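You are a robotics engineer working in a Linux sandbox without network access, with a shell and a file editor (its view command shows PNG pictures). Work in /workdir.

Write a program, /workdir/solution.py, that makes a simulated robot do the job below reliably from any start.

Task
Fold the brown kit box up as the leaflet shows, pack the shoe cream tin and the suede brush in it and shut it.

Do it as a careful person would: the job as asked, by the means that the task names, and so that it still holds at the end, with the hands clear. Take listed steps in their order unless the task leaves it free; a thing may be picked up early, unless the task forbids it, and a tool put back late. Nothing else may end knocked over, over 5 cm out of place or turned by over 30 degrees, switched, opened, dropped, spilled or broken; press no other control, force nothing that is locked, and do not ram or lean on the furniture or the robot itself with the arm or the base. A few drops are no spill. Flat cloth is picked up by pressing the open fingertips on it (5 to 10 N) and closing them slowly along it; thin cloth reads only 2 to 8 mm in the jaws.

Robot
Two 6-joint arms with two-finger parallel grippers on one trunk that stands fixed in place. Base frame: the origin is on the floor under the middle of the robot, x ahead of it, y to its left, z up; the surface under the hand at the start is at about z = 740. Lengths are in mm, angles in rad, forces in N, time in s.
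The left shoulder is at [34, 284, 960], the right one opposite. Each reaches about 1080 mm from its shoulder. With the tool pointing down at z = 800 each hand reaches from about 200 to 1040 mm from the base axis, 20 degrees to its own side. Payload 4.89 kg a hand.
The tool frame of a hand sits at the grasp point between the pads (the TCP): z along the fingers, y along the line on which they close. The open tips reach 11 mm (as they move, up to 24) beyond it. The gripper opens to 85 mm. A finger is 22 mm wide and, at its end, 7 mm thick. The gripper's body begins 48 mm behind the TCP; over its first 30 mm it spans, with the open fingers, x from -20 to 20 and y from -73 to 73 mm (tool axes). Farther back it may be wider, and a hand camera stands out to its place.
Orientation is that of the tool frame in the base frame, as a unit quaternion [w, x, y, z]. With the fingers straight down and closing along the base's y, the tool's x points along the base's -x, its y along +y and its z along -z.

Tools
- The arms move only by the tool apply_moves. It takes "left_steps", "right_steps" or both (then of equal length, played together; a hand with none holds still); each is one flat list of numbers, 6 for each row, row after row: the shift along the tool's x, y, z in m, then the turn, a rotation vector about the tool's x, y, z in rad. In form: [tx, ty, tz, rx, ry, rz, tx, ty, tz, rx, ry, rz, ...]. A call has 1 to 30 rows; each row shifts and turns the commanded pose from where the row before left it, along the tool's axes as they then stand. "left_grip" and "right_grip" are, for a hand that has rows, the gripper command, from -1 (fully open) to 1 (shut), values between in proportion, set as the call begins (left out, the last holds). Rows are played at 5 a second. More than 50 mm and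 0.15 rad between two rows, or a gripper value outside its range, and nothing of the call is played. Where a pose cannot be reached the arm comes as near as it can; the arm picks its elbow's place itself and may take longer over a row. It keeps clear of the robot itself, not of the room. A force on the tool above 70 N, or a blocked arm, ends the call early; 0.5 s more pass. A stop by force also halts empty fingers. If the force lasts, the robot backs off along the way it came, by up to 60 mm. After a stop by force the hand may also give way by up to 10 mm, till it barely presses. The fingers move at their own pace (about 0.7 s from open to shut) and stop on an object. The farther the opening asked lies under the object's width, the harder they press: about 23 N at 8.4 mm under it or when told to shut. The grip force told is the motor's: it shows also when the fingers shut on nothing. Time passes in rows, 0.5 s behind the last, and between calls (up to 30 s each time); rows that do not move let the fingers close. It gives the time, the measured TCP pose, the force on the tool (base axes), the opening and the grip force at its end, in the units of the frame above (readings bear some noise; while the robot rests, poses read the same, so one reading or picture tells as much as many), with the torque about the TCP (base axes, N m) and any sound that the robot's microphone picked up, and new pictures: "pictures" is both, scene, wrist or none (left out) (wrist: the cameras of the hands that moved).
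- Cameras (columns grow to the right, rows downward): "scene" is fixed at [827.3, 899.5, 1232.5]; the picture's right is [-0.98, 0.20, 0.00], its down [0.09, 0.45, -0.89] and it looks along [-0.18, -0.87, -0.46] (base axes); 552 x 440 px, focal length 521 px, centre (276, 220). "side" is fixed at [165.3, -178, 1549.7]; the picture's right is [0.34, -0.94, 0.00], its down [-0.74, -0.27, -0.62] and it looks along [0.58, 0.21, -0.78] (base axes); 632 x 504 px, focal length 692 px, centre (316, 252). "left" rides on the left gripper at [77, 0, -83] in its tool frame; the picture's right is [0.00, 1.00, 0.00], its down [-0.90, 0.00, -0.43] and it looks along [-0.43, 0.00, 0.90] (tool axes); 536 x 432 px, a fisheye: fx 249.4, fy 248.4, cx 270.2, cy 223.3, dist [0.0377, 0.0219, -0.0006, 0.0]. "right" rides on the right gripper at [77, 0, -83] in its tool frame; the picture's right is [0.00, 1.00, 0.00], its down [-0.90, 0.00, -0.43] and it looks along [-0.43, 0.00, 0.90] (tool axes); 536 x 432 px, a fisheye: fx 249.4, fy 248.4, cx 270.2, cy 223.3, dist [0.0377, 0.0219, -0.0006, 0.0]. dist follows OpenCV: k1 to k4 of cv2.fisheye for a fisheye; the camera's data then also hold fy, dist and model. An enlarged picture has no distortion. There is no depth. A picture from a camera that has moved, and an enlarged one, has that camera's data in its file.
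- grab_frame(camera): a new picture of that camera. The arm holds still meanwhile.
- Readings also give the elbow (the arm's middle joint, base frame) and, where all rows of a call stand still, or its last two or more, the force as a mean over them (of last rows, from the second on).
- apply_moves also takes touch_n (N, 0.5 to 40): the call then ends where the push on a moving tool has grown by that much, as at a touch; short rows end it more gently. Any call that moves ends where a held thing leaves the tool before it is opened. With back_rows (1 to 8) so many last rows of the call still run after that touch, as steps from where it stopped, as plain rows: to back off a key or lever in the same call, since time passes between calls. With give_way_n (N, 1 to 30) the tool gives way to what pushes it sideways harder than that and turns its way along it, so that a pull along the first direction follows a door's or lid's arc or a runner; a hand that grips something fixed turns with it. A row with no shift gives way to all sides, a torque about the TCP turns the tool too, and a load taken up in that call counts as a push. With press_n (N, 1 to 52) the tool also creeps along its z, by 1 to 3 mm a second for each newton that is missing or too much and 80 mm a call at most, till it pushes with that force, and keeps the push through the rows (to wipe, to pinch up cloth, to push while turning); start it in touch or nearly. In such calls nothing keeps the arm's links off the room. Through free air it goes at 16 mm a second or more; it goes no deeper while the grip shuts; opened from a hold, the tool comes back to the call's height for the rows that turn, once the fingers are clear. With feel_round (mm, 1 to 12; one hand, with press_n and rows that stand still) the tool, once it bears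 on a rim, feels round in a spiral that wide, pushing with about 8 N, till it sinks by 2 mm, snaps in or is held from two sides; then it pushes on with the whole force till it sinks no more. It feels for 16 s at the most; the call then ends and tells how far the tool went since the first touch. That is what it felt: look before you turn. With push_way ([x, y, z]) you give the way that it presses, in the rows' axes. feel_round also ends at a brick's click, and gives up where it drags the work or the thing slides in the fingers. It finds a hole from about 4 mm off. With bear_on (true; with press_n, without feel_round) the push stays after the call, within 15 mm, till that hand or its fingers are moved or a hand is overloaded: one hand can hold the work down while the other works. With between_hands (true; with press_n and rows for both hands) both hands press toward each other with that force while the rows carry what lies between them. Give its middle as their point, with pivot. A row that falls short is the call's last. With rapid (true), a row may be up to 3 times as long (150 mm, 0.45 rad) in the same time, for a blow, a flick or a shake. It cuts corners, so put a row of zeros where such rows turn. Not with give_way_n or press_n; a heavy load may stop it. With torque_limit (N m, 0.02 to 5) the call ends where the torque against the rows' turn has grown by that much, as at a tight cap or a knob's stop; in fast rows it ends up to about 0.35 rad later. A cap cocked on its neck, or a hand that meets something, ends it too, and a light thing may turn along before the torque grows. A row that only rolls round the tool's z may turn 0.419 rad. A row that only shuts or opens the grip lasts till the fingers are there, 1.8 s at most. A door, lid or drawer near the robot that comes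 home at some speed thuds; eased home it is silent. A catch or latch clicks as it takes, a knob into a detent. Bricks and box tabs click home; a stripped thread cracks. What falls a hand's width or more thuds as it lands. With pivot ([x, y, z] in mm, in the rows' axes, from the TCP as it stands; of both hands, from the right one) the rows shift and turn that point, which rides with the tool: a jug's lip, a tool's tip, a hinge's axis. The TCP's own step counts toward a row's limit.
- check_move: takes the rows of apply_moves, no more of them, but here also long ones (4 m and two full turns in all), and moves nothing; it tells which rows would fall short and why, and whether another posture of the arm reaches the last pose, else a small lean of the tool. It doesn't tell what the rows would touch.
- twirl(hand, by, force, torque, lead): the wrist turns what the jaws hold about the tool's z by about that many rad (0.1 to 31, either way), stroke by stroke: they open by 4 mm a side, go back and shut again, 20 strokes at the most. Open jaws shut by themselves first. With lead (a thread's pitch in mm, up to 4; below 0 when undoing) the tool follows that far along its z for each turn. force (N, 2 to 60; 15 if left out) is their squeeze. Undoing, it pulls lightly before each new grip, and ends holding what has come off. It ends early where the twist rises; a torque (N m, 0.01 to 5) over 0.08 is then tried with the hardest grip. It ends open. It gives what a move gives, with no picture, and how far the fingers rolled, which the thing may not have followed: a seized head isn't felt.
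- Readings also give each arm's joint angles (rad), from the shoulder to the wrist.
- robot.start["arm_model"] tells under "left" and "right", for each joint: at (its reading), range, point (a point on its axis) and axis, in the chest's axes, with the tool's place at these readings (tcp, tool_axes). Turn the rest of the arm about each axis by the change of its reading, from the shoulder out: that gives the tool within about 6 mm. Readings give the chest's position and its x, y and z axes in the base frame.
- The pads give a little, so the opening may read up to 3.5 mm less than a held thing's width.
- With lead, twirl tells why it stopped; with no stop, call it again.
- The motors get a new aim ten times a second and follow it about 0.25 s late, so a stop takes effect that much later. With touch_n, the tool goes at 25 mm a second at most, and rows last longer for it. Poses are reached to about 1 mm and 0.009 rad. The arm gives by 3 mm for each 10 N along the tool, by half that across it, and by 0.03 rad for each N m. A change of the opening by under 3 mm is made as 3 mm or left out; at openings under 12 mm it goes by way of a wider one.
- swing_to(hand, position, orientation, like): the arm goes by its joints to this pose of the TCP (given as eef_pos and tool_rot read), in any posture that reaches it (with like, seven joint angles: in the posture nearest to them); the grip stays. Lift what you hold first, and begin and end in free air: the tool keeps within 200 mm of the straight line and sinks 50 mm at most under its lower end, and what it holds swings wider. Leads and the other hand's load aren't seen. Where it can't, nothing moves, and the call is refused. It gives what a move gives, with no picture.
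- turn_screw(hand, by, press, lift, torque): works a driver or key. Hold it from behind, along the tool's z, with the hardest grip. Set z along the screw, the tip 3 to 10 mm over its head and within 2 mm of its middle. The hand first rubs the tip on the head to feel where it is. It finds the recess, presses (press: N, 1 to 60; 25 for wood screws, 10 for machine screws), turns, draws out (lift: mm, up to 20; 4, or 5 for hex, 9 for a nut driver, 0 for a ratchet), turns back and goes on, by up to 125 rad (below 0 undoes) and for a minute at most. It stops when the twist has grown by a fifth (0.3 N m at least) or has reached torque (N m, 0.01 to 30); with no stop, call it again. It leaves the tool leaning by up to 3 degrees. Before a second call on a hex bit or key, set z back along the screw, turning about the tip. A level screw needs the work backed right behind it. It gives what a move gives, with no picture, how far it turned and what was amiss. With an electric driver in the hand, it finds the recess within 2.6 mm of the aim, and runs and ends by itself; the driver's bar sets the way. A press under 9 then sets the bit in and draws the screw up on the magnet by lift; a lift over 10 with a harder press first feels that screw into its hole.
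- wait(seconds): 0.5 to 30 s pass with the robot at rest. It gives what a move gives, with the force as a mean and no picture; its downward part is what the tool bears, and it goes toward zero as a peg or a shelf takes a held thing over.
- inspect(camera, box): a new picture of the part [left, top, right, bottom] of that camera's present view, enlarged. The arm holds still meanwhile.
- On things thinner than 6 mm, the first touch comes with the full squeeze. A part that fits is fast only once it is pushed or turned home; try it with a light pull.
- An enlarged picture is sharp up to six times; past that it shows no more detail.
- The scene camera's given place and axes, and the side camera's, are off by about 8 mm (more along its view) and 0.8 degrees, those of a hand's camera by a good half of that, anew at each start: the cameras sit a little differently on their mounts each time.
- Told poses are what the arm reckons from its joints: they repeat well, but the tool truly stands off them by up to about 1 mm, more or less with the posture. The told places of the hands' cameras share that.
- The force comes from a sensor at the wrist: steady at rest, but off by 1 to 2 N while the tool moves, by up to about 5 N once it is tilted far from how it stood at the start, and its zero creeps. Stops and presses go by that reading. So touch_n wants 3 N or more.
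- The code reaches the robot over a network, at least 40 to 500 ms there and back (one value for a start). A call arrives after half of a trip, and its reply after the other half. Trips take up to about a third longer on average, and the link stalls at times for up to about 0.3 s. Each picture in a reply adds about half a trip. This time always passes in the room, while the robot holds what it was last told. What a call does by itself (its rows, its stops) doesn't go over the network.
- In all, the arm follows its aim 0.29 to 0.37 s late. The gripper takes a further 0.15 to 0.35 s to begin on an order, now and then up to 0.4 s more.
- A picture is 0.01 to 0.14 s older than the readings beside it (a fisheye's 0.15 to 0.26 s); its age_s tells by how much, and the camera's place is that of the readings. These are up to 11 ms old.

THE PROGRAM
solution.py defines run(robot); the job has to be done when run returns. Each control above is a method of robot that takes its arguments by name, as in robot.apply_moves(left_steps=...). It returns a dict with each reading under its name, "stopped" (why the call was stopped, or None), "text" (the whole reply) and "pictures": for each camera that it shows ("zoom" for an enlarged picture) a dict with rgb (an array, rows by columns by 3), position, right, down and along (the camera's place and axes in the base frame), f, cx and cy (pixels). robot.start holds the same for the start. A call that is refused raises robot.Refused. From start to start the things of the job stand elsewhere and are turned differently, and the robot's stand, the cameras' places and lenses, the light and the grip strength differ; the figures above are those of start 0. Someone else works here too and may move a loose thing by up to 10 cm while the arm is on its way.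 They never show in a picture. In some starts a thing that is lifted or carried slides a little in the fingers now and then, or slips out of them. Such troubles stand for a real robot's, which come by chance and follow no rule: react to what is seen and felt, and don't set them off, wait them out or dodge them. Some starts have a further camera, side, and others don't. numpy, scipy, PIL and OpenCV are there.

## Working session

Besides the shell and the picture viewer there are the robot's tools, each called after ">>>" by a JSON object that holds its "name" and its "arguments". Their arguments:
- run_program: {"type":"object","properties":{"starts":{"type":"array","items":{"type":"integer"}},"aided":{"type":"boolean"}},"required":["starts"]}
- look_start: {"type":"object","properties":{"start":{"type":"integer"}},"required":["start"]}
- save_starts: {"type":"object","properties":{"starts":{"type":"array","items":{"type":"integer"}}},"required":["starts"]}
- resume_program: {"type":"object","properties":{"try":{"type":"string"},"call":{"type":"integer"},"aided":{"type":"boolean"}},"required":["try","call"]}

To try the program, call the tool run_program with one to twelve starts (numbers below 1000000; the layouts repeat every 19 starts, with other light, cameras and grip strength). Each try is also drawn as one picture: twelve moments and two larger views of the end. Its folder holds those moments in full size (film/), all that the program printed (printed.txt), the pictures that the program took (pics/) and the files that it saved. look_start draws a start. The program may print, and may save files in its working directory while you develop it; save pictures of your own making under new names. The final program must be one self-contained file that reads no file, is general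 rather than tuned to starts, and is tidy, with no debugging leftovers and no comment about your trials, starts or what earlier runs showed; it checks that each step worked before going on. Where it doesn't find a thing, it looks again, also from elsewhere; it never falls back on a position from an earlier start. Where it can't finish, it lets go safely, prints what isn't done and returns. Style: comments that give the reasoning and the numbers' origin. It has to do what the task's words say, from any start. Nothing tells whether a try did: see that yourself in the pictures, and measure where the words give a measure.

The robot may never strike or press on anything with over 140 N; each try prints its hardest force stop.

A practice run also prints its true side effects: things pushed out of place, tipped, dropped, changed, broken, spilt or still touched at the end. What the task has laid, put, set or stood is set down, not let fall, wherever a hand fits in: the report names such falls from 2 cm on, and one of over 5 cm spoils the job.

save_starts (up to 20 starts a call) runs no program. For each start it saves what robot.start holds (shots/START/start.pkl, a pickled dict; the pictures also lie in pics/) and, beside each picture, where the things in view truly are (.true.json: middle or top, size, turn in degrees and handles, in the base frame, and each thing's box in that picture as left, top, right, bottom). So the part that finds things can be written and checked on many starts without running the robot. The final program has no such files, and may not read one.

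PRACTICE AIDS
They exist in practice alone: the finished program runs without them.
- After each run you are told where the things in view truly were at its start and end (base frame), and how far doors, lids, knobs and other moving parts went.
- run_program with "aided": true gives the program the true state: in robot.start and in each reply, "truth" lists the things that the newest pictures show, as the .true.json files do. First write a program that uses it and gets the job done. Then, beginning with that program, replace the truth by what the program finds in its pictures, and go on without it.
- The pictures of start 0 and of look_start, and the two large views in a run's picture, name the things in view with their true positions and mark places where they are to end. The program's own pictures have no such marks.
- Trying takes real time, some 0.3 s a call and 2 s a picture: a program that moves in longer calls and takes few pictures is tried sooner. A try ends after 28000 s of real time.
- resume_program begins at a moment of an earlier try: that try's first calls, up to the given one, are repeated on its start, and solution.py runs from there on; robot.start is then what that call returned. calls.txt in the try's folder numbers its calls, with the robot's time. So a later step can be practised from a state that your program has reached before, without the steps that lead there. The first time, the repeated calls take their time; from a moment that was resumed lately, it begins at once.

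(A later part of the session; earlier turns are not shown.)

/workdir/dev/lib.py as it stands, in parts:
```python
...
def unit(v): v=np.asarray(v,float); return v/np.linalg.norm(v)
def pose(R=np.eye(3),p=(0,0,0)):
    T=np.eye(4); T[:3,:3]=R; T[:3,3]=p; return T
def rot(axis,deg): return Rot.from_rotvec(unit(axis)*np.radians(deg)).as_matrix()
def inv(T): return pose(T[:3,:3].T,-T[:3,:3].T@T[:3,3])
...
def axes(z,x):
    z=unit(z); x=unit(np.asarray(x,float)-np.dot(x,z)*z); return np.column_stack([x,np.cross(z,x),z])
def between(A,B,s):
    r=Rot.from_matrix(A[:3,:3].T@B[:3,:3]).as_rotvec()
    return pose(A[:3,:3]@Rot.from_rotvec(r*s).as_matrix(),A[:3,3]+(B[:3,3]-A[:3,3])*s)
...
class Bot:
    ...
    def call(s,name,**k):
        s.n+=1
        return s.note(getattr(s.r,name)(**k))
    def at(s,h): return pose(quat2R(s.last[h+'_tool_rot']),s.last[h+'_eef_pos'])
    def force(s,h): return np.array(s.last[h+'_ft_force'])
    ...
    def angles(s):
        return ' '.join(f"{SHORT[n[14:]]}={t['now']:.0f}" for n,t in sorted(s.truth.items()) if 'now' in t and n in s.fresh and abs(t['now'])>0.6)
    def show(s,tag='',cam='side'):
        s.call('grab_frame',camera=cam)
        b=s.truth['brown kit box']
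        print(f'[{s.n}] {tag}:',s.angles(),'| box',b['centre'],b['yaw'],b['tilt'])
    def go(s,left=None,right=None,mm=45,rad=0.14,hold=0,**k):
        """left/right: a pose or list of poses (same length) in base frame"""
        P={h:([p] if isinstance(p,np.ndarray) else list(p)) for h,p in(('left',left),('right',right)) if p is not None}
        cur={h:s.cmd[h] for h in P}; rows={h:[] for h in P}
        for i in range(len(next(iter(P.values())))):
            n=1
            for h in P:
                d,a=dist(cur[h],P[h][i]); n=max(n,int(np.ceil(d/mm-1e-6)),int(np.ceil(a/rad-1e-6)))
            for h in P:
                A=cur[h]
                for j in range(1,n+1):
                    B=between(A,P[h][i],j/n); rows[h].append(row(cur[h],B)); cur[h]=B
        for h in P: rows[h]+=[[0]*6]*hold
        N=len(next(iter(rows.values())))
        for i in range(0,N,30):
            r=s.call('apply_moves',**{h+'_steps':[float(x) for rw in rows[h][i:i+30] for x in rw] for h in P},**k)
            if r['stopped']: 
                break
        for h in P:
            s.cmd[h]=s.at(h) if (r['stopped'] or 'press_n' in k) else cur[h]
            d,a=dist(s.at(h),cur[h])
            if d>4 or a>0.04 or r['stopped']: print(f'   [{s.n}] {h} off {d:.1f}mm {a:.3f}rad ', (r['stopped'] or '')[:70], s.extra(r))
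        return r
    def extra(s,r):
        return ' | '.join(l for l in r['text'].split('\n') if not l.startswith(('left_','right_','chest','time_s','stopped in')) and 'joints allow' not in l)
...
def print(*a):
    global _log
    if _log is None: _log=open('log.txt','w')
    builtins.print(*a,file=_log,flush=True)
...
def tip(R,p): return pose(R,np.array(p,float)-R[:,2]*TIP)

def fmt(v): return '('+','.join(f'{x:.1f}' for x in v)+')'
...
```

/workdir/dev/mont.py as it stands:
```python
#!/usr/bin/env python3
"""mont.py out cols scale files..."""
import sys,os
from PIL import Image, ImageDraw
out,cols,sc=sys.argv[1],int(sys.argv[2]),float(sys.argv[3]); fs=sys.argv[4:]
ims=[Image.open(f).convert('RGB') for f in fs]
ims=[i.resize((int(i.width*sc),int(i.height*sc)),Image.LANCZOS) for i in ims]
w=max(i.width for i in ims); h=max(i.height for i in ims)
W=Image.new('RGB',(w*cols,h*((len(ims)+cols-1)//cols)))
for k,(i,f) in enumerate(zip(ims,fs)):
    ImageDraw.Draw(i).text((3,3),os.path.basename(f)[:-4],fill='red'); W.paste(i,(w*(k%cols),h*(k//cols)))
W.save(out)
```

View /workdir/tmp/a.png

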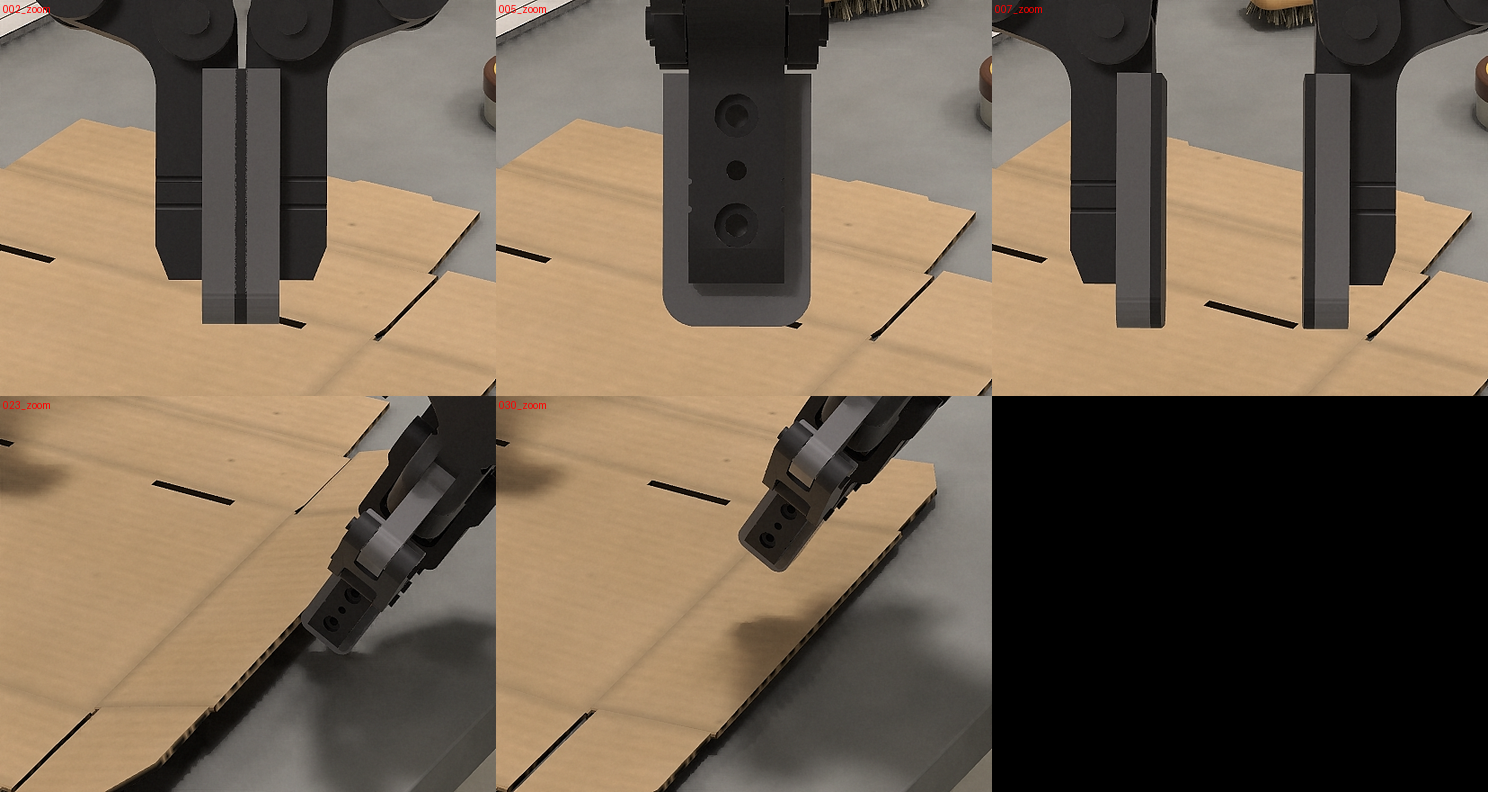

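```bash
cd /workdir
cat >> dev/lib.py <<'EOF'
PIV={'left side':(-96.5,0),'right side':(96.5,0),'front wall':(0,-81.7),'back wall':(0,81.7)}
def truebox(b):
    T=b.truth; P=[(0,0)]; Q=[T['brown kit box']['centre'][:2]]
    for n,p in PIV.items():
        if 'brown kit box '+n in b.fresh: P.append(p); Q.append(T['brown kit box '+n]['pivot'][:2])
    P=np.array(P,float); Q=np.array(Q,float); p=P-P.mean(0); q=Q-Q.mean(0)
    a=np.arctan2((p[:,0]*q[:,1]-p[:,1]*q[:,0]).sum(),(p*q).sum()) if len(P)>2 else np.radians(T['brown kit box']['yaw'])
    R=rot([0,0,1],np.degrees(a)); return pose(R,[*(Q.mean(0)-R[:2,:2]@P.mean(0)),740])
def yaw(B): return np.degrees(np.arctan2(B[1,0],B[0,0]))
EOF
cat > solution.py <<'EOF'
import sys; sys.path.insert(0,'/workdir/dev')
from lib import *
def run(robot):
    b=Bot(robot); B=truebox(b); B0=B
    c=np.array([-6.5,0,19.5]); r=4.5
    def P(R,p): return B@pose(R,np.array(p,float)-R@c)
    def cp(): return (inv(B)@b.at('left')@[*c,1])[:3]
    def st(tag): 
        D=inv(B0)@truebox(b)
        print(tag,fmt(cp()),fmt(B[:3,:3].T@b.force('left')),'R',fmt((inv(B)@b.at('right')@[0,0,24,1])[:3]),fmt(B[:3,:3].T@b.force('right')),b.angles(),fmt([*D[:2,3],yaw(D)]))
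    RR=axes([-0.35,0,-1],[1,0,0])
    RS=axes([0,0,-1],[-1,0,0])
    b.go(right=B@tip(RR,(10,0,150)),left=B@tip(RS,(-170,0,150)),left_grip=1,right_grip=1)
    b.go(right=B@tip(RR,(10,0,8)),hold=1)
    b.go(right=b.cmd['right'],press_n=20,hold=8,push_way=list(RR.T@[0,0,-1])); st('press')
    b.go(right=B@pose(p=(20,0,0))@inv(B)@b.cmd['right'],mm=3,press_n=20,push_way=list(RR.T@[0,0,-1])); st('drag')
    b.go(right=B@pose(p=(0,0,10))@inv(B)@b.cmd['right']); st('up')
    B=B0=truebox(b)
    b.go(right=B@tip(RR,(10,0,8)),hold=1)
    b.go(right=b.cmd['right'],press_n=40,bear_on=True,hold=8,push_way=list(RR.T@[0,0,-1])); st('press')
    x0=-158; z=r+0.2
    for k,(angs,ov) in enumerate((((0,8,16,22,26),5),((8,16,25,35,45),4))):
        b.go(left=P(RS,(x0,0,30)),hold=1)
        b.go(left=P(RS,(x0,0,z)),hold=1); st('down')
        for a in angs:
            t=np.radians(a); t0=np.radians(angs[0])
            b.go(left=P(RS,(-96.5-51*np.cos(t)-r+ov+0.5*(k==0),0,z+51*(np.sin(t)-np.sin(t0)))),mm=3,hold=1); st(f'a{a}')
        if k==0: b.go(left=P(RS,(x0,0,25)),hold=1); st('off')
    for a,rho in ((55,46),(65,43),(80,42),(90,42),(100,42),(108,42),(70,42),(120,42),(70,42),(135,42),(70,42)):
        t=np.radians(a); n=r+1.35
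        b.go(left=P(RS,(-96.5-rho*np.cos(t)-n*np.sin(t),0,1.35+rho*np.sin(t)-n*np.cos(t))),mm=4,hold=1); st(f'b{a}')
    b.call('wait',seconds=20); st('wait')
    b.show()
EOF
```

```text
(no output)
```

>>> {"name": "run_program", "arguments": {"starts": [6], "aided": true}}

```text
start 6: the program ran to its end; ended at 97 s after 35 calls; force stops 0; side effects: kit box is still touched; kit box left side is still touched; picture: runs/009_start6/film.png
truly, at the start (base frame, mm): brown kit box middle [620.0, 88.0, 741.0], turned -55.0 degrees; shoe cream tin middle [395.0, -33.0, 750.0], turned -147.0 degrees; brown kit box inside top [622.0, 89.0, 743.0], turned -55.0 degrees; suede brush middle [420.0, -164.0, 752.0], turned -61.0 degrees; brown kit box left lid wing middle [730.0, 302.0, 741.0], turned to 0.0 degrees (shut 90.0, open 0.0); brown kit box left back ear middle [638.0, 250.0, 741.0], turned to 0.0 degrees (shut 90.0, open 0.0); brown kit box lid middle [792.0, 209.0, 741.0], turned to 0.0 degrees (shut 90.0, open 0.0); brown kit box lid flap middle [872.0, 265.0, 741.0], turned to 0.0 degrees (shut 90.0, open 0.0); brown kit box back wall middle [708.0, 150.0, 741.0], turned to -0.0 degrees (shut 90.0, open 0.0); brown kit box left side middle [550.0, 188.0, 741.0], turned to 0.0 degrees (shut 90.0, open 0.0); brown kit box right front ear middle [603.0, -73.0, 741.0], turned to -0.0 degrees (shut 90.0, open 0.0); brown kit box right lid wing middle [859.0, 119.0, 741.0], turned to 0.0 degrees (shut 90.0, open 0.0); leaflet middle [843.0, -138.0, 873.0], turned -138.0 degrees; brown kit box right back ear middle [778.0, 50.0, 741.0], turned to 0.0 degrees (shut 90.0, open 0.0); brown kit box inner wall middle [486.0, -6.0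, 741.0], turned to -0.0 degrees (shut 90.0, open 0.0); brown kit box wall top middle [509.0, 10.0, 741.0], turned to -0.0 degrees (shut 90.0, open 0.0)
truly, at the end (base frame, mm): brown kit box middle [631.0, 82.0, 741.0], turned -54.0 degrees; shoe cream tin middle [395.0, -33.0, 750.0], turned -147.0 degrees; brown kit box inside top [632.0, 83.0, 743.0], turned -54.0 degrees; suede brush middle [420.0, -164.0, 752.0], turned -61.0 degrees; brown kit box left side middle [571.0, 166.0, 766.0], turned to 75.1 degrees (shut 90.0, open 0.0); brown kit box right side middle [702.0, -18.0, 742.0], turned to 0.3 degrees (shut 90.0, open 0.0); brown kit box left front ear middle [483.0, 104.0, 766.0], turned to -1.1 degrees (shut 90.0, open 0.0); brown kit box front wall middle [544.0, 19.0, 742.0], turned to 0.0 degrees (shut 90.0, open 0.0); brown kit box back wall middle [718.0, 144.0, 741.0], turned to 0.1 degrees (shut 90.0, open 0.0); brown kit box left back ear middle [658.0, 228.0, 766.0], turned to -1.2 degrees (shut 90.0, open 0.0); brown kit box wall top middle [520.0, 3.0, 742.0], turned to -0.0 degrees (shut 90.0, open 0.0); brown kit box right front ear middle [615.0, -80.0, 742.0], turned to 0.0 degrees (shut 90.0, open 0.0); brown kit box right back ear middle [789.0, 45.0, 742.0], turned to 0.3 degrees (shut 90.0, open 0.0); brown kit box inner wall middle [497.0, -14.0, 742.0], turned to -0.0 degrees (shut 90.0, open 0.0); brown kit box lid middle [801.0, 204.0, 742.0], turned to -0.1 degrees (shut 90.0, open 0.0); brown kit box left lid wing middle [739.0, 296.0, 742.0], turned to 0.0 degrees (shut 90.0, open 0.0)
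truly, parts that move: brown kit box left lid wing turns from 90 (shut) to 0 (open) degrees: 0 at the start, 0 to 0 on the way, 0 at the end; brown kit box left back ear turns from 90 (shut) to 0 (open) degrees: 0 at the start, -4 to 0.2 on the way, -1.2 at the end; brown kit box lid turns from 90 (shut) to 0 (open) degrees: 0 at the start, -0.1 to 0 on the way, -0.1 at the end; brown kit box lid flap turns from 90 (shut) to 0 (open) degrees: 0 at the start, 0 to 0 on the way, 0 at the end; brown kit box back wall turns from 90 (shut) to 0 (open) degrees: -0 at the start, -0 to 0.1 on the way, 0.1 at the end; brown kit box left side turns from 90 (shut) to 0 (open) degrees: 0 at the start, 0 to 136.8 on the way, 75.1 at the end; brown kit box right front ear turns from 90 (shut) to 0 (open) degrees: -0 at the start, -0 to -0 on the way, 0 at the end; brown kit box right lid wing turns from 90 (shut) to 0 (open) degrees: 0 at the start, 0 to 0 on the way, 0 at the end
```

```bash
cd /workdir; d=$(ls -d runs/* | tail -1); cut -c1-200 $d/log.txt
```

```text
press (-164.3,-0.0,154.8) (0.7,0.3,0.3) R (9.5,-0.3,5.3) (-1.5,-5.9,20.0)  (0.0,0.3,0.0)
drag (-164.3,0.0,154.7) (0.9,0.1,0.0) R (27.7,1.4,5.5) (-8.0,-0.0,17.8)  (11.5,2.5,0.3)
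   [5] right off 9.9mm 0.008rad   
up (-164.1,0.3,154.5) (0.3,0.2,0.1) R (29.7,-0.4,5.9) (-0.6,0.8,-0.4)  (12.4,1.9,0.3)
   [6] right off 5.0mm 0.008rad   
   [7] right off 5.1mm 0.008rad   
press (-176.6,-1.4,155.0) (0.6,0.1,0.1) R (14.4,-0.8,5.2) (2.8,-11.6,39.6)  (-2.1,1.5,0.2)
down (-158.4,0.3,4.6) (0.4,-0.6,1.4) R (14.3,-0.6,5.2) (2.6,-10.8,39.6)  (-2.1,1.5,0.2)
   [10] left off 6.3mm 0.019rad   
a0 (-153.2,0.4,4.8) (-22.1,0.8,5.7) R (14.8,-0.0,5.0) (4.1,-8.9,38.6)  (-1.7,1.7,0.2)
   [11] left off 5.9mm 0.019rad   
a8 (-152.1,0.3,10.3) (-17.3,1.8,-0.1) R (15.3,0.2,5.0) (5.1,-9.0,39.2) LS=6 (-1.4,2.2,0.2)
   [12] left off 6.3mm 0.020rad   
a16 (-150.9,0.5,16.9) (-19.4,1.5,-0.4) R (15.5,0.4,5.0) (5.8,-8.5,39.1) LS=14 (-1.3,2.4,0.3)
   [13] left off 6.1mm 0.018rad   
a22 (-149.1,0.6,22.6) (-18.0,1.9,1.0) R (15.6,0.6,5.0) (6.2,-8.0,38.6) LS=21 (-0.5,2.1,0.2)
   [14] left off 6.1mm 0.018rad   
a26 (-147.7,0.5,25.9) (-18.6,1.3,2.7) R (15.7,0.5,5.0) (6.3,-8.0,38.5) LS=25 (-0.4,2.2,0.4)
off (-157.3,0.3,24.9) (0.4,0.2,0.0) R (15.7,0.6,5.0) (5.7,-7.9,39.1) LS=7 (-0.4,2.2,0.4)
down (-158.1,0.2,4.6) (-0.1,-0.1,0.8) R (15.6,0.6,5.0) (5.6,-7.5,38.8) LS=7 (-1.0,2.7,0.4)
   [18] left off 4.2mm 0.010rad   
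a8 (-151.9,-0.0,4.7) (-14.3,1.1,4.2) R (15.6,0.8,5.0) (6.1,-7.1,37.9) LS=7 (-1.0,2.7,0.4)
   [19] left off 4.4mm 0.013rad   
a16 (-150.6,-0.0,10.9) (-15.0,0.3,1.6) R (15.7,0.8,5.0) (6.3,-7.7,38.7) LS=14 (-0.9,2.9,0.4)
   [20] left off 4.9mm 0.014rad   
a25 (-148.4,-0.1,18.2) (-16.3,1.2,1.7) R (15.7,0.9,5.0) (6.5,-7.1,38.2) LS=22 (-0.9,2.9,0.4)
   [21] left off 5.0mm 0.013rad   
a35 (-144.0,0.1,27.0) (-15.2,0.8,4.5) R (15.7,0.9,5.0) (6.4,-6.9,38.5) LS=34 (-0.6,2.9,0.3)
a45 (-136.6,0.2,35.3) (-10.7,0.2,5.3) R (15.7,0.9,5.0) (6.3,-7.0,38.4) LS=47 (-0.3,2.7,0.3)
b55 (-129.4,0.4,36.4) (-6.5,1.2,3.1) R (15.8,1.0,5.0) (6.4,-6.6,38.3) LS=58 (-0.5,2.8,0.2)
b65 (-120.8,-0.3,37.6) (-4.7,0.4,2.4) R (15.7,1.0,5.0) (6.3,-6.4,38.3) LS=69 (-0.6,2.9,0.3)
b80 (-110.2,0.3,41.0) (-3.3,0.1,-0.1) R (15.7,1.0,5.0) (6.0,-6.6,38.3) LS=82 (-0.8,3.0,0.2)
b90 (-102.9,0.1,42.1) (-3.4,1.3,-1.4) R (15.7,1.0,5.0) (6.0,-6.4,38.7) LS=90 (-0.7,3.2,0.3)
b100 (-96.7,-0.1,42.8) (-4.0,0.8,-0.8) R (15.7,1.0,5.0) (6.4,-6.7,38.6) LS=99 (-0.7,3.2,0.3)
b108 (-90.1,-0.1,43.0) (-3.8,-0.4,-0.4) R (15.6,1.2,5.0) (5.9,-6.2,38.1) LS=109 (-0.7,3.2,0.3)
b70 (-116.4,0.0,38.9) (-0.2,-0.3,0.1) R (15.6,1.2,5.0) (6.0,-6.3,38.2) LS=74 (-0.7,3.2,0.3)
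b120 (-81.2,0.1,40.6) (-3.6,0.1,0.7) R (15.5,1.3,5.0) (6.0,-6.4,38.1) LS=122 (-0.7,3.2,0.3)
b70 (-116.2,-0.2,38.6) (-0.2,0.1,0.3) R (15.5,1.3,5.0) (5.8,-6.0,38.5) LS=75 (-0.7,3.2,0.3)
b135 (-72.4,-0.1,35.2) (-6.2,0.8,2.4) R (15.5,1.3,5.0) (6.0,-5.9,38.4) LBE=-4 LFE=-4 LS=137 (-0.7,3.2,0.3)
b70 (-116.1,-0.2,38.9) (0.4,0.2,-0.2) R (15.4,1.5,5.0) (5.6,-5.6,38.4) LBE=-1 LFE=-1 LS=75 (-0.7,3.2,0.3)
wait (-116.1,-0.2,38.9) (-0.1,0.7,0.2) R (15.2,1.7,5.0) (5.1,-4.5,38.3) LBE=-1 LFE=-1 LS=75 (-0.9,3.3,0.3)
[35] : LBE=-1 LFE=-1 LS=75 | box [631.0, 82.0, 741.0] -54.0 0
```

```bash
cd /workdir; sed -n 20,27p runs/009_start6/calls.txt; cat > solution.py <<'EOF'
import sys; sys.path.insert(0,'/workdir/dev')
from lib import *
def run(robot):
    b=Bot(robot); B=truebox(b); B0=B
    c=np.array([-6.5,0,19.5]); r=4.5
    def P(R,p): return B@pose(R,np.array(p,float)-R@c)
    RS=axes([0,0,-1],[-1,0,0])
    def to(a,rho=42,hold=1):
        t=np.radians(a); n=r+1.35
        b.go(left=P(RS,(-96.5-rho*np.cos(t)-n*np.sin(t),0,1.35+rho*np.sin(t)-n*np.cos(t))),mm=5,hold=hold)
    def st():
        f=B[:3,:3].T@np.array(b.last.get('left_mean force',b.force('left'))); return f"{b.angles()} F={f[0]:.1f},{f[2]:.1f}"
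    print(st())
    for a,w in ((70,0),(90,0),(90,0),(90,25),(110,0),(130,0),(130,0),(130,25),(150,0)):
        if a>90: to(90)
        if a>120: to(115)
        to(a,hold=3); s=st()
        if w: b.call('wait',seconds=w); s+=' held: '+st()
        if a>120: to(115)
        if a>90: to(90)
        to(60); to(30,hold=3); s+=' -> '+st()
        b.call('wait',seconds=4); print(a,s,' later ',st())
EOF
```

```text
20 43.2 s apply_moves
21 45.1 s apply_moves
22 47.1 s apply_moves
23 48.9 s apply_moves
24 50.9 s apply_moves
25 52.8 s apply_moves
26 54.6 s apply_moves
27 56.3 s apply_moves
```

>>> {"name": "resume_program", "arguments": {"try": "009_start6", "call": 23, "aided": true}}

```text
start 6: the program ran to its end; ended at 261 s after 56 calls; force stops 0; side effects: kit box is still touched; picture: runs/010_start6/film.png
truly, at the start (base frame, mm): brown kit box middle [620.0, 88.0, 741.0], turned -55.0 degrees; shoe cream tin middle [395.0, -33.0, 750.0], turned -147.0 degrees; brown kit box inside top [622.0, 89.0, 743.0], turned -55.0 degrees; suede brush middle [420.0, -164.0, 752.0], turned -61.0 degrees; brown kit box left lid wing middle [730.0, 302.0, 741.0], turned to 0.0 degrees (shut 90.0, open 0.0); brown kit box left back ear middle [638.0, 250.0, 741.0], turned to 0.0 degrees (shut 90.0, open 0.0); brown kit box lid middle [792.0, 209.0, 741.0], turned to 0.0 degrees (shut 90.0, open 0.0); brown kit box lid flap middle [872.0, 265.0, 741.0], turned to 0.0 degrees (shut 90.0, open 0.0); brown kit box back wall middle [708.0, 150.0, 741.0], turned to -0.0 degrees (shut 90.0, open 0.0); brown kit box left side middle [550.0, 188.0, 741.0], turned to 0.0 degrees (shut 90.0, open 0.0); brown kit box right front ear middle [603.0,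 -73.0, 741.0], turned to -0.0 degrees (shut 90.0, open 0.0); brown kit box right lid wing middle [859.0, 119.0, 741.0], turned to 0.0 degrees (shut 90.0, open 0.0); leaflet middle [843.0, -138.0, 873.0], turned -138.0 degrees; brown kit box right back ear middle [778.0, 50.0, 741.0], turned to 0.0 degrees (shut 90.0, open 0.0); brown kit box inner wall middle [486.0, -6.0, 741.0], turned to -0.0 degrees (shut 90.0, open 0.0); brown kit box wall top middle [509.0, 10.0, 741.0], turned to -0.0 degrees (shut 90.0, open 0.0)
truly, at the end (base frame, mm): brown kit box middle [631.0, 83.0, 741.0], turned -54.0 degrees; shoe cream tin middle [395.0, -33.0, 750.0], turned -147.0 degrees; brown kit box inside top [633.0, 84.0, 743.0], turned -54.0 degrees; suede brush middle [420.0, -164.0, 752.0], turned -61.0 degrees; brown kit box left side middle [574.0, 163.0, 767.0], turned to 86.1 degrees (shut 90.0, open 0.0); brown kit box right side middle [702.0, -17.0, 742.0], turned to 0.3 degrees (shut 90.0, open 0.0); brown kit box left front ear middle [482.0, 110.0, 766.0], turned to -20.8 degrees (shut 90.0, open 0.0); brown kit box left back ear middle [654.0, 232.0, 766.0], turned to -20.8 degrees (shut 90.0, open 0.0); brown kit box front wall middle [544.0, 20.0, 742.0], turned to 0.0 degrees (shut 90.0, open 0.0); brown kit box back wall middle [719.0, 145.0, 741.0], turned to 0.1 degrees (shut 90.0, open 0.0); brown kit box wall top middle [521.0, 4.0, 742.0], turned to -0.0 degrees (shut 90.0, open 0.0); brown kit box right front ear middle [615.0, -79.0, 742.0], turned to -0.0 degrees (shut 90.0, open 0.0); brown kit box right back ear middle [789.0, 46.0, 742.0], turned to 0.3 degrees (shut 90.0, open 0.0); brown kit box inner wall middle [498.0, -13.0, 742.0],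 turned to -0.0 degrees (shut 90.0, open 0.0); brown kit box lid middle [802.0, 204.0, 742.0], turned to -0.1 degrees (shut 90.0, open 0.0); brown kit box left lid wing middle [739.0, 297.0, 742.0], turned to -0.0 degrees (shut 90.0, open 0.0)
truly, parts that move: brown kit box left lid wing turns from 90 (shut) to 0 (open) degrees: 0 at the start, 0 to 0 on the way, -0 at the end; brown kit box left back ear turns from 90 (shut) to 0 (open) degrees: 0 at the start, -42 to 0.2 on the way, -20.8 at the end; brown kit box lid turns from 90 (shut) to 0 (open) degrees: 0 at the start, -0.1 to 0 on the way, -0.1 at the end; brown kit box lid flap turns from 90 (shut) to 0 (open) degrees: 0 at the start, 0 to 0 on the way, 0 at the end; brown kit box back wall turns from 90 (shut) to 0 (open) degrees: -0 at the start, -0 to 0.1 on the way, 0.1 at the end; brown kit box left side turns from 90 (shut) to 0 (open) degrees: 0 at the start, 0 to 150.8 on the way, 86.1 at the end; brown kit box right front ear turns from 90 (shut) to 0 (open) degrees: -0 at the start, -0 to -0 on the way, -0 at the end; brown kit box right lid wing turns from 90 (shut) to 0 (open) degrees: 0 at the start, 0 to 0 on the way, 0 at the end
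```

```bash
cd /workdir; d=$(ls -d runs/* | tail -1); cut -c1-200 $d/log.txt
```

```text
LS=58 F=-6.5,3.1
70 LS=75 F=-4.0,1.5 -> LS=51 F=-1.4,1.0  later  LS=51 F=-1.5,0.8
90 LS=92 F=-4.2,-1.9 -> LS=52 F=-0.1,0.5  later  LS=52 F=-0.1,0.4
90 LS=93 F=-3.8,-1.7 -> LS=53 F=0.2,0.3  later  LS=53 F=0.1,0.4
90 LS=93 F=-4.0,-1.6 held: LS=93 F=-3.8,-1.4 -> LS=54 F=-0.0,0.3  later  LS=54 F=-0.0,0.3
110 LS=116 F=-3.9,-0.2 -> LS=62 F=0.5,0.6  later  LS=62 F=0.6,0.6
130 LBE=-2 LFE=-2 LS=135 F=-4.6,2.0 -> LBE=-1 LFE=-1 LS=74 F=0.3,0.3  later  LBE=-1 LFE=-1 LS=74 F=0.3,0.3
   [38] left off 4.4mm 0.007rad   
130 LBE=-3 LFE=-3 LS=136 F=-4.7,2.0 -> LBE=-1 LFE=-1 LS=78 F=0.3,0.3  later  LBE=-1 LFE=-1 LS=78 F=0.3,0.4
   [44] left off 4.2mm 0.007rad   
   [46] left off 4.2mm 0.007rad   
   [47] left off 4.5mm 0.007rad   
130 LBE=-3 LFE=-3 LS=136 F=-5.1,1.9 held: LBE=-3 LFE=-3 LS=136 F=-4.6,1.9 -> LBE=-1 LFE=-1 LS=81 F=0.7,0.6  later  LBE=-1 LFE=-1 LS=81 F=0.7,0.7
   [50] left off 4.2mm 0.006rad   
   [52] left off 4.0mm 0.007rad   
   [53] left off 4.4mm 0.005rad   
   [54] left off 4.8mm 0.007rad   
   [55] left off 4.7mm 0.007rad   
150 LBE=-42 LFE=-42 LS=151 F=-17.2,10.7 -> LBE=-21 LFE=-21 LS=86 F=0.6,0.3  later  LBE=-21 LFE=-21 LS=86 F=0.6,0.4
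```

```bash
cd /workdir
cat > dev/steps.py <<'EOF'
from lib import *
UP=np.array([0,0,1.]); T=2.7; RC=4.5
X=np.array([1.,0,0]); Y=np.array([0,1.,0])
SH={'left':np.array([60,420.]),'right':np.array([60,-420.])}
def rollof(h,Tp):
    """angle of the camera side about the vertical, from the direction to the own shoulder"""
    z=Tp[:3,2]; ax=np.cross(z,-UP); s=np.linalg.norm(ax)
    Rl=Rot.from_rotvec(ax/s*np.arctan2(s,-z[2])).as_matrix() if s>1e-9 else np.eye(3)
    x=Rl@Tp[:3,0]; d=SH[h]-Tp[:2,3]
    return (np.degrees(np.arctan2(x[1],x[0])-np.arctan2(d[1],d[0]))+180)%360-180
class S(Bot):
    def loc(s):
        s.B=truebox(s); return s.B
    def st(s,tag,h=None):
        x=''
        for hh in ([h] if h else []):
            x=hh[0].upper()+fmt((inv(s.B)@s.at(hh)@[0,0,24,1])[:3])+' F'+fmt(s.B[:3,:3].T@s.force(hh))
        D=inv(s.B)@truebox(s); snd=[l for l in s.last['text'].split('\n') if 'sound' in l or 'click' in l]
        print(f'[{s.n0+s.n}]',tag,x,s.angles(),'d',fmt([*D[:2,3],yaw(D)]),'tilt',s.truth['brown kit box']['tilt'],*snd)
    n0=0
    def P(s,R,p,c=(0,0,24)): return s.B@pose(R,np.array(p,float)-R@np.array(c,float))
    def travel(s,zs=150,grips={},**goal):
        """up, over with the roll kept inside its range, down"""
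        paths={}
        for h,G in goal.items():
            A=s.cmd[h].copy(); z=740+zs+24
            A1=A.copy(); A1[2,3]=max(A[2,3],z); G1=G.copy(); G1[2,3]=max(G[2,3],z)
            r0,r1=rollof(h,A1),rollof(h,G1); mid=[]
            for f in (1/3,2/3):
                M=between(A1,G1,f); zz=unit(A1[:3,2]*(1-f)+G1[:3,2]*f); M[:3,:3]=axes(zz,[1,0.01,0])
                M[:3,:3]=M[:3,:3]@rot([0,0,1],-(r0+(r1-r0)*f-rollof(h,M))); mid.append(M)
            paths[h]=[A1,*mid,G1,G]
        return s.go(**paths,**{h+'_grip':g for h,g in grips.items()},hold=1)
    def hold(s,h,p,lean,cam,N=30):
        R=axes(-unit(UP+np.tan(np.radians(22))*np.array(lean,float)),cam)
        c=(np.sign(-R[2,0])*6.5,0,19.5)
        return R,np.array([*p,T+RC]),c,N
    def press(s,h,H):
        R,p,c,N=H
        s.go(**{h:s.P(R,p+[0,0,2],c)},hold=1)
        s.go(**{h:s.P(R,p-[0,0,0.3*N],c)},mm=4,hold=1); s.st('hold',h)
    def go(s,*a,**k):
        return Bot.go(s,*a,quiet=True,**k)
def setup(s,w,Wp,hh,H,grip=1):
    s.travel(grips={w:grip,hh:1},**{w:Wp,hh:s.P(H[0],H[1]+[0,0,20],H[2])})
    s.press(hh,H)
def lifter(s,w,o,u,L,cam):
    R=axes(-UP,cam); c=np.array([-6.5*np.sign(R[:,0]@u),0,19.5])
    return lambda r,z: s.P(R,o+u*r+UP*z,c)
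def frictionlift(s,w,Q,L,a1=27,a2=45,ov=4.5,rest=7):
    s.go(**{w:[Q(L+RC+7,60),Q(L+RC+7,RC+3)]})
    s.go(**{w:Q(L+RC+7,RC-1.5)},mm=3,hold=1)
    dz=s.at(w)[2,3]-Q(0,RC)[2,3]; z=RC+dz+0.2
    arc=lambda a,a0,ov:Q(L*np.cos(np.radians(a))+RC-ov,z+L*(np.sin(np.radians(a))-np.sin(np.radians(a0))))
    s.go(**{w:[Q(L+RC+6,z),Q(L+RC+2,z)]+[arc(a,0,ov) for a in (0,0,*np.linspace(0,a1,8)[1:])]},mm=5,hold=1); s.st(f'pass1 dz={dz:.1f}',w)
    s.go(**{w:[Q(L+RC+7,z+L*np.sin(np.radians(a1))),Q(L+RC+7,z+4),Q(L+RC+6,z)]},mm=15,hold=1); s.st('off',w)
    s.go(**{w:[arc(a,rest,ov-1) for a in np.linspace(rest,a2,8)]},mm=6,hold=1); s.st('pass2',w)
def around(Q,a,rho):
    t=np.radians(a); n=RC+T/2
    return Q(rho*np.cos(t)+n*np.sin(t),T/2+rho*np.sin(t)-n*np.cos(t))
def side(s,sg,top=137):
    w,hh=('left','right') if sg<0 else ('right','left'); u=sg*X
    s.loc(); Q=lifter(s,w,u*96.5,u,51.3,u if sg<0 else -u)
    setup(s,w,Q(62,100),hh,s.hold(hh,(-sg*25,0),-u,-u if sg>0 else -u))
    s.loc(); frictionlift(s,w,Q,51.3)
    s.go(**{w:[around(Q,a,r) for a,r in((55,46),(65,43),*[(a,42) for a in np.linspace(80,top,6)])]},mm=8,hold=3); s.st('over',w)
    s.go(**{w:[around(Q,a,42) for a in (120,100,80,60)]+[Q(55,45),Q(55,80)]},mm=15,hold=1); s.st('rest',w)
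def ear(s,w,sx,sy,top=160):
    R=axes(-UP,-X if sx<0 else -X)
    def Q(a,z=12,rho=38):
        t=np.radians(a); d=np.array([-sx*np.sin(t),sy*np.cos(t),0]); n=np.array([sx*np.cos(t),sy*np.sin(t),0])
        return s.P(R,np.array([sx*(96.5+3),sy*78.2,z])+d*rho+n*13.5)
    s.travel(zs=70,**{w:Q(-28,70)})
    s.go(**{w:[Q(-28)]+[Q(a) for a in np.linspace(-10,90,8)]},mm=12,hold=1); s.st('ear90',w)
    s.go(**{w:[Q(a) for a in np.linspace(100,top,6)]},mm=10,hold=3); s.st('eartop',w)
    s.go(**{w:[Q(top-15),Q(top-15,70)]},mm=15,hold=1); s.st('earrest',w)
EOF
python3 - <<'EOF'
s=open('/workdir/dev/lib.py').read()
s=s.replace("def go(s,left=None,right=None,mm=45,rad=0.14,hold=0,**k):","def go(s,left=None,right=None,mm=45,rad=0.14,hold=0,quiet=False,**k):")
s=s.replace("if d>4 or a>0.04 or r['stopped']:","if (not quiet and (d>4 or a>0.04)) or r['stopped'] or s.extra(r):")
open('/workdir/dev/lib.py','w').write(s)
EOF
cat > solution.py <<'EOF'
import sys; sys.path.insert(0,'/workdir/dev')
from steps import *
def run(robot):
    s=S(robot)
    side(s,-1); s.show()
    side(s,1); s.show()
    s.loc()
    for sy in (-1,1): ear(s,'right',1,sy)
    s.show()
    s.loc(); setup(s,'left',s.P(axes(-UP,-X),(-130,-110,100)),'right',s.hold('right',(25,0),X,X)); s.loc()
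    for sy in (-1,1): ear(s,'left',-1,sy)
    s.show()
EOF
```

```text
(no output)
```

>>> {"name": "run_program", "arguments": {"starts": [6], "aided": true}}

```text
start 6: the program ran to its end; ended at 129 s after 45 calls; force stops 1, the hardest at 70 N; side effects: kit box is still touched; picture: runs/011_start6/film.png
truly, at the start (base frame, mm): brown kit box middle [620.0, 88.0, 741.0], turned -55.0 degrees; shoe cream tin middle [395.0, -33.0, 750.0], turned -147.0 degrees; brown kit box inside top [622.0, 89.0, 743.0], turned -55.0 degrees; suede brush middle [420.0, -164.0, 752.0], turned -61.0 degrees; brown kit box left lid wing middle [730.0, 302.0, 741.0], turned to 0.0 degrees (shut 90.0, open 0.0); brown kit box left back ear middle [638.0, 250.0, 741.0], turned to 0.0 degrees (shut 90.0, open 0.0); brown kit box lid middle [792.0, 209.0, 741.0], turned to 0.0 degrees (shut 90.0, open 0.0); brown kit box lid flap middle [872.0, 265.0, 741.0], turned to 0.0 degrees (shut 90.0, open 0.0); brown kit box back wall middle [708.0, 150.0, 741.0], turned to -0.0 degrees (shut 90.0, open 0.0); brown kit box left side middle [550.0, 188.0, 741.0], turned to 0.0 degrees (shut 90.0, open 0.0); brown kit box right front ear middle [603.0, -73.0, 741.0], turned to -0.0 degrees (shut 90.0, open 0.0); brown kit box right lid wing middle [859.0, 119.0, 741.0], turned to 0.0 degrees (shut 90.0, open 0.0); leaflet middle [843.0, -138.0, 873.0], turned -138.0 degrees; brown kit box right back ear middle [778.0, 50.0, 741.0], turned to 0.0 degrees (shut 90.0, open 0.0); brown kit box inner wall middle [486.0, -6.0, 741.0], turned to -0.0 degrees (shut 90.0, open 0.0); brown kit box wall top middle [509.0, 10.0, 741.0], turned to -0.0 degrees (shut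 90.0, open 0.0)
truly, at the end (base frame, mm): brown kit box middle [559.0, 114.0, 741.0], turned -50.0 degrees; shoe cream tin middle [395.0, -33.0, 750.0], turned -147.0 degrees; brown kit box inside top [560.0, 115.0, 743.0], turned -50.0 degrees; suede brush middle [420.0, -164.0, 752.0], turned -61.0 degrees; brown kit box right side middle [627.0, 30.0, 764.0], turned to 63.7 degrees (shut 90.0, open 0.0); brown kit box right front ear middle [548.0, -1.0, 777.0], turned to 84.5 degrees (shut 90.0, open 0.0); brown kit box back wall middle [641.0, 182.0, 741.0], turned to 0.1 degrees (shut 90.0, open 0.0); brown kit box front wall middle [476.0, 45.0, 741.0], turned to 0.0 degrees (shut 90.0, open 0.0); brown kit box left back ear middle [563.0, 276.0, 742.0], turned to 0.3 degrees (shut 90.0, open 0.0); brown kit box left side middle [481.0, 208.0, 742.0], turned to 0.4 degrees (shut 90.0, open 0.0); brown kit box right back ear middle [709.0, 98.0, 764.0], turned to 0.0 degrees (shut 90.0, open 0.0); brown kit box wall top middle [454.0, 27.0, 742.0], turned to 0.2 degrees (shut 90.0, open 0.0); brown kit box inner wall middle [432.0, 9.0, 742.0], turned to -0.0 degrees (shut 90.0, open 0.0); brown kit box left front ear middle [398.0, 139.0, 742.0], turned to 0.1 degrees (shut 90.0, open 0.0); brown kit box left lid wing middle [651.0, 335.0, 742.0], turned to 0.0 degrees (shut 90.0, open 0.0); brown kit box lid middle [720.0, 247.0, 742.0], turned to -0.0 degrees (shut 90.0, open 0.0)
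truly, parts that move: brown kit box left lid wing turns from 90 (shut) to 0 (open) degrees: 0 at the start, 0 to 0 on the way, 0 at the end; brown kit box left back ear turns from 90 (shut) to 0 (open) degrees: 0 at the start, 0 to 0.3 on the way, 0.3 at the end; brown kit box lid turns from 90 (shut) to 0 (open) degrees: 0 at the start, -0.1 to 0 on the way, -0 at the end; brown kit box lid flap turns from 90 (shut) to 0 (open) degrees: 0 at the start, 0 to 0 on the way, 0 at the end; brown kit box back wall turns from 90 (shut) to 0 (open) degrees: -0 at the start, -0 to 0.1 on the way, 0.1 at the end; brown kit box left side turns from 90 (shut) to 0 (open) degrees: 0 at the start, 0 to 0.4 on the way, 0.4 at the end; brown kit box right front ear turns from 90 (shut) to 0 (open) degrees: -0 at the start, -1.4 to 159.2 on the way, 84.5 at the end; brown kit box right lid wing turns from 90 (shut) to 0 (open) degrees: 0 at the start, 0 to 0.1 on the way, 0.1 at the end
```

```bash
cd /workdir; d=$(ls -d runs/* | tail -1); cut -c1-200 $d/log.txt; dev/mont.py tmp/a.png 2 0.9 $(ls $d/pics/*.png | grep -v 000_)
```

```text
[3] hold R(17.4,0.1,6.1) F(-1.4,-5.8,19.8)  d (0.0,0.3,0.0) tilt 0
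[6] pass1 dz=0.1 L(-149.5,-0.4,23.6) F(-0.2,0.2,-0.4)  d (0.9,0.9,0.1) tilt 0
[7] off L(-165.5,0.5,0.3) F(-0.0,-0.4,0.2)  d (0.9,0.9,0.1) tilt 0
[8] pass2 L(-140.9,-0.2,30.2) F(-0.2,0.2,-0.5)  d (2.1,0.9,0.1) tilt 0
[9] over L(-77.2,0.2,30.1) F(-0.8,0.7,0.1)  d (2.0,1.1,0.2) tilt 0
[10] rest L(-158.4,-0.1,75.7) F(0.6,-0.0,-0.3)  d (2.0,1.1,0.2) tilt 0
[11] :  | box [622.0, 87.0, 741.0] -55.0 0
[15] hold L(-17.3,0.6,6.6) F(-0.6,-4.6,23.9)  d (0.0,0.0,0.0) tilt 0
[18] pass1 dz=-0.7 R(149.0,-0.3,23.1) F(0.3,-0.3,-0.7)  d (-0.2,0.1,0.0) tilt 0
[19] off R(165.0,-0.3,0.2) F(0.0,-0.5,-0.3)  d (-0.0,0.3,0.0) tilt 0
[20] pass2 R(146.5,-0.1,32.9) F(12.8,-1.7,5.1) RS=40 d (-0.5,0.3,0.0) tilt 0
[21] over R(78.3,-0.1,31.7) F(3.1,-0.5,3.3) RBE=-1 RFE=-1 RS=135 d (-0.4,0.5,0.0) tilt 0
[22] rest R(158.1,-0.7,76.1) F(-0.0,-0.4,-0.5) RBE=-1 RFE=-1 RS=72 d (-0.4,0.5,0.0) tilt 0
[23] : RBE=-1 RFE=-1 RS=72 | box [623.0, 88.0, 741.0] -55.0 0
[25] ear90 R(61.7,-92.3,13.2) F(0.4,-1.1,0.2) RBE=-1 RFE=91 RS=90 d (-1.2,1.4,-0.3) tilt 0
[26] eartop R(74.1,-47.6,12.8) F(-0.6,-0.5,0.3) RBE=-1 RFE=159 RS=67 d (-1.1,1.2,-0.4) tilt 0
[27] earrest R(66.8,-55.4,70.5) F(-0.0,-0.2,-0.6) RBE=-1 RFE=85 RS=65 d (-1.1,1.2,-0.4) tilt 0
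   [29] right off 71.4mm 0.018rad  stopped in row 9 (left hand): the force on the tool passed its limit a stops so far: 1, the hardest at 70 N
[29] ear90 R(129.5,113.8,18.9) F(0.1,-0.8,-0.5) RBE=-2 RFE=85 RS=44 d (-16.1,-5.5,9.0) tilt 0
   [30] right off 0.8mm 0.004rad   stops so far: 1, the hardest at 70 N
[30] eartop R(74.3,46.7,12.5) F(-0.2,0.0,0.0) RFE=84 RS=64 d (-57.7,-38.1,4.4) tilt 0
   [31] right off 1.2mm 0.004rad   stops so far: 1, the hardest at 70 N
[31] earrest R(67.0,54.1,71.0) F(0.2,-0.5,-0.4) RFE=84 RS=64 d (-57.8,-38.3,4.2) tilt 0
[32] : RFE=84 RS=64 | box [558.0, 113.0, 741.0] -50.0 0
   [34] left off 9.9mm 0.009rad   stops so far: 1, the hardest at 70 N
   [34] right off 1.5mm 0.003rad   stops so far: 1, the hardest at 70 N
   [35] right off 1.5mm 0.003rad   stops so far: 1, the hardest at 70 N
   [36] right off 9.6mm 0.003rad   stops so far: 1, the hardest at 70 N
[36] hold R(17.9,-0.1,6.1) F(-2.1,-5.7,18.6) RFE=84 RS=64 d (0.1,0.2,0.1) tilt 0
   [37] left off 9.9mm 0.009rad   stops so far: 1, the hardest at 70 N
   [38] left off 9.6mm 0.007rad   stops so far: 1, the hardest at 70 N
[38] ear90 L(-62.7,-91.8,21.5) F(-0.2,0.1,0.9) RFE=84 RS=64 d (0.0,0.0,-0.0) tilt 0
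   [39] left off 9.7mm 0.009rad   stops so far: 1, the hardest at 70 N
[39] eartop L(-75.3,-46.6,21.6) F(0.3,-0.3,0.4) RFE=84 RS=64 d (0.0,0.0,-0.0) tilt 0
   [40] left off 9.7mm 0.009rad   stops so far: 1, the hardest at 70 N
[40] earrest L(-67.7,-55.0,79.7) F(0.2,0.2,0.0) RFE=84 RS=64 d (0.0,0.0,-0.0) tilt 0
   [41] left off 11.1mm 0.008rad   stops so far: 1, the hardest at 70 N
   [42] left off 10.5mm 0.008rad   stops so far: 1, the hardest at 70 N
[42] ear90 L(-62.9,91.7,22.4) F(-0.2,0.4,0.2) RFE=84 RS=64 d (0.1,0.2,0.1) tilt 0
   [43] left off 10.5mm 0.008rad   stops so far: 1, the hardest at 70 N
[43] eartop L(-75.3,47.2,22.4) F(0.5,0.3,0.7) RFE=84 RS=64 d (-0.0,0.3,-0.0) tilt 0
   [44] left off 10.5mm 0.007rad   stops so far: 1, the hardest at 70 N
[44] earrest L(-67.6,54.9,80.5) F(0.1,0.1,-0.2) RFE=84 RS=64 d (-0.2,0.7,0.1) tilt 0
[45] : RFE=84 RS=64 | box [559.0, 114.0, 741.0] -50.0 0
```

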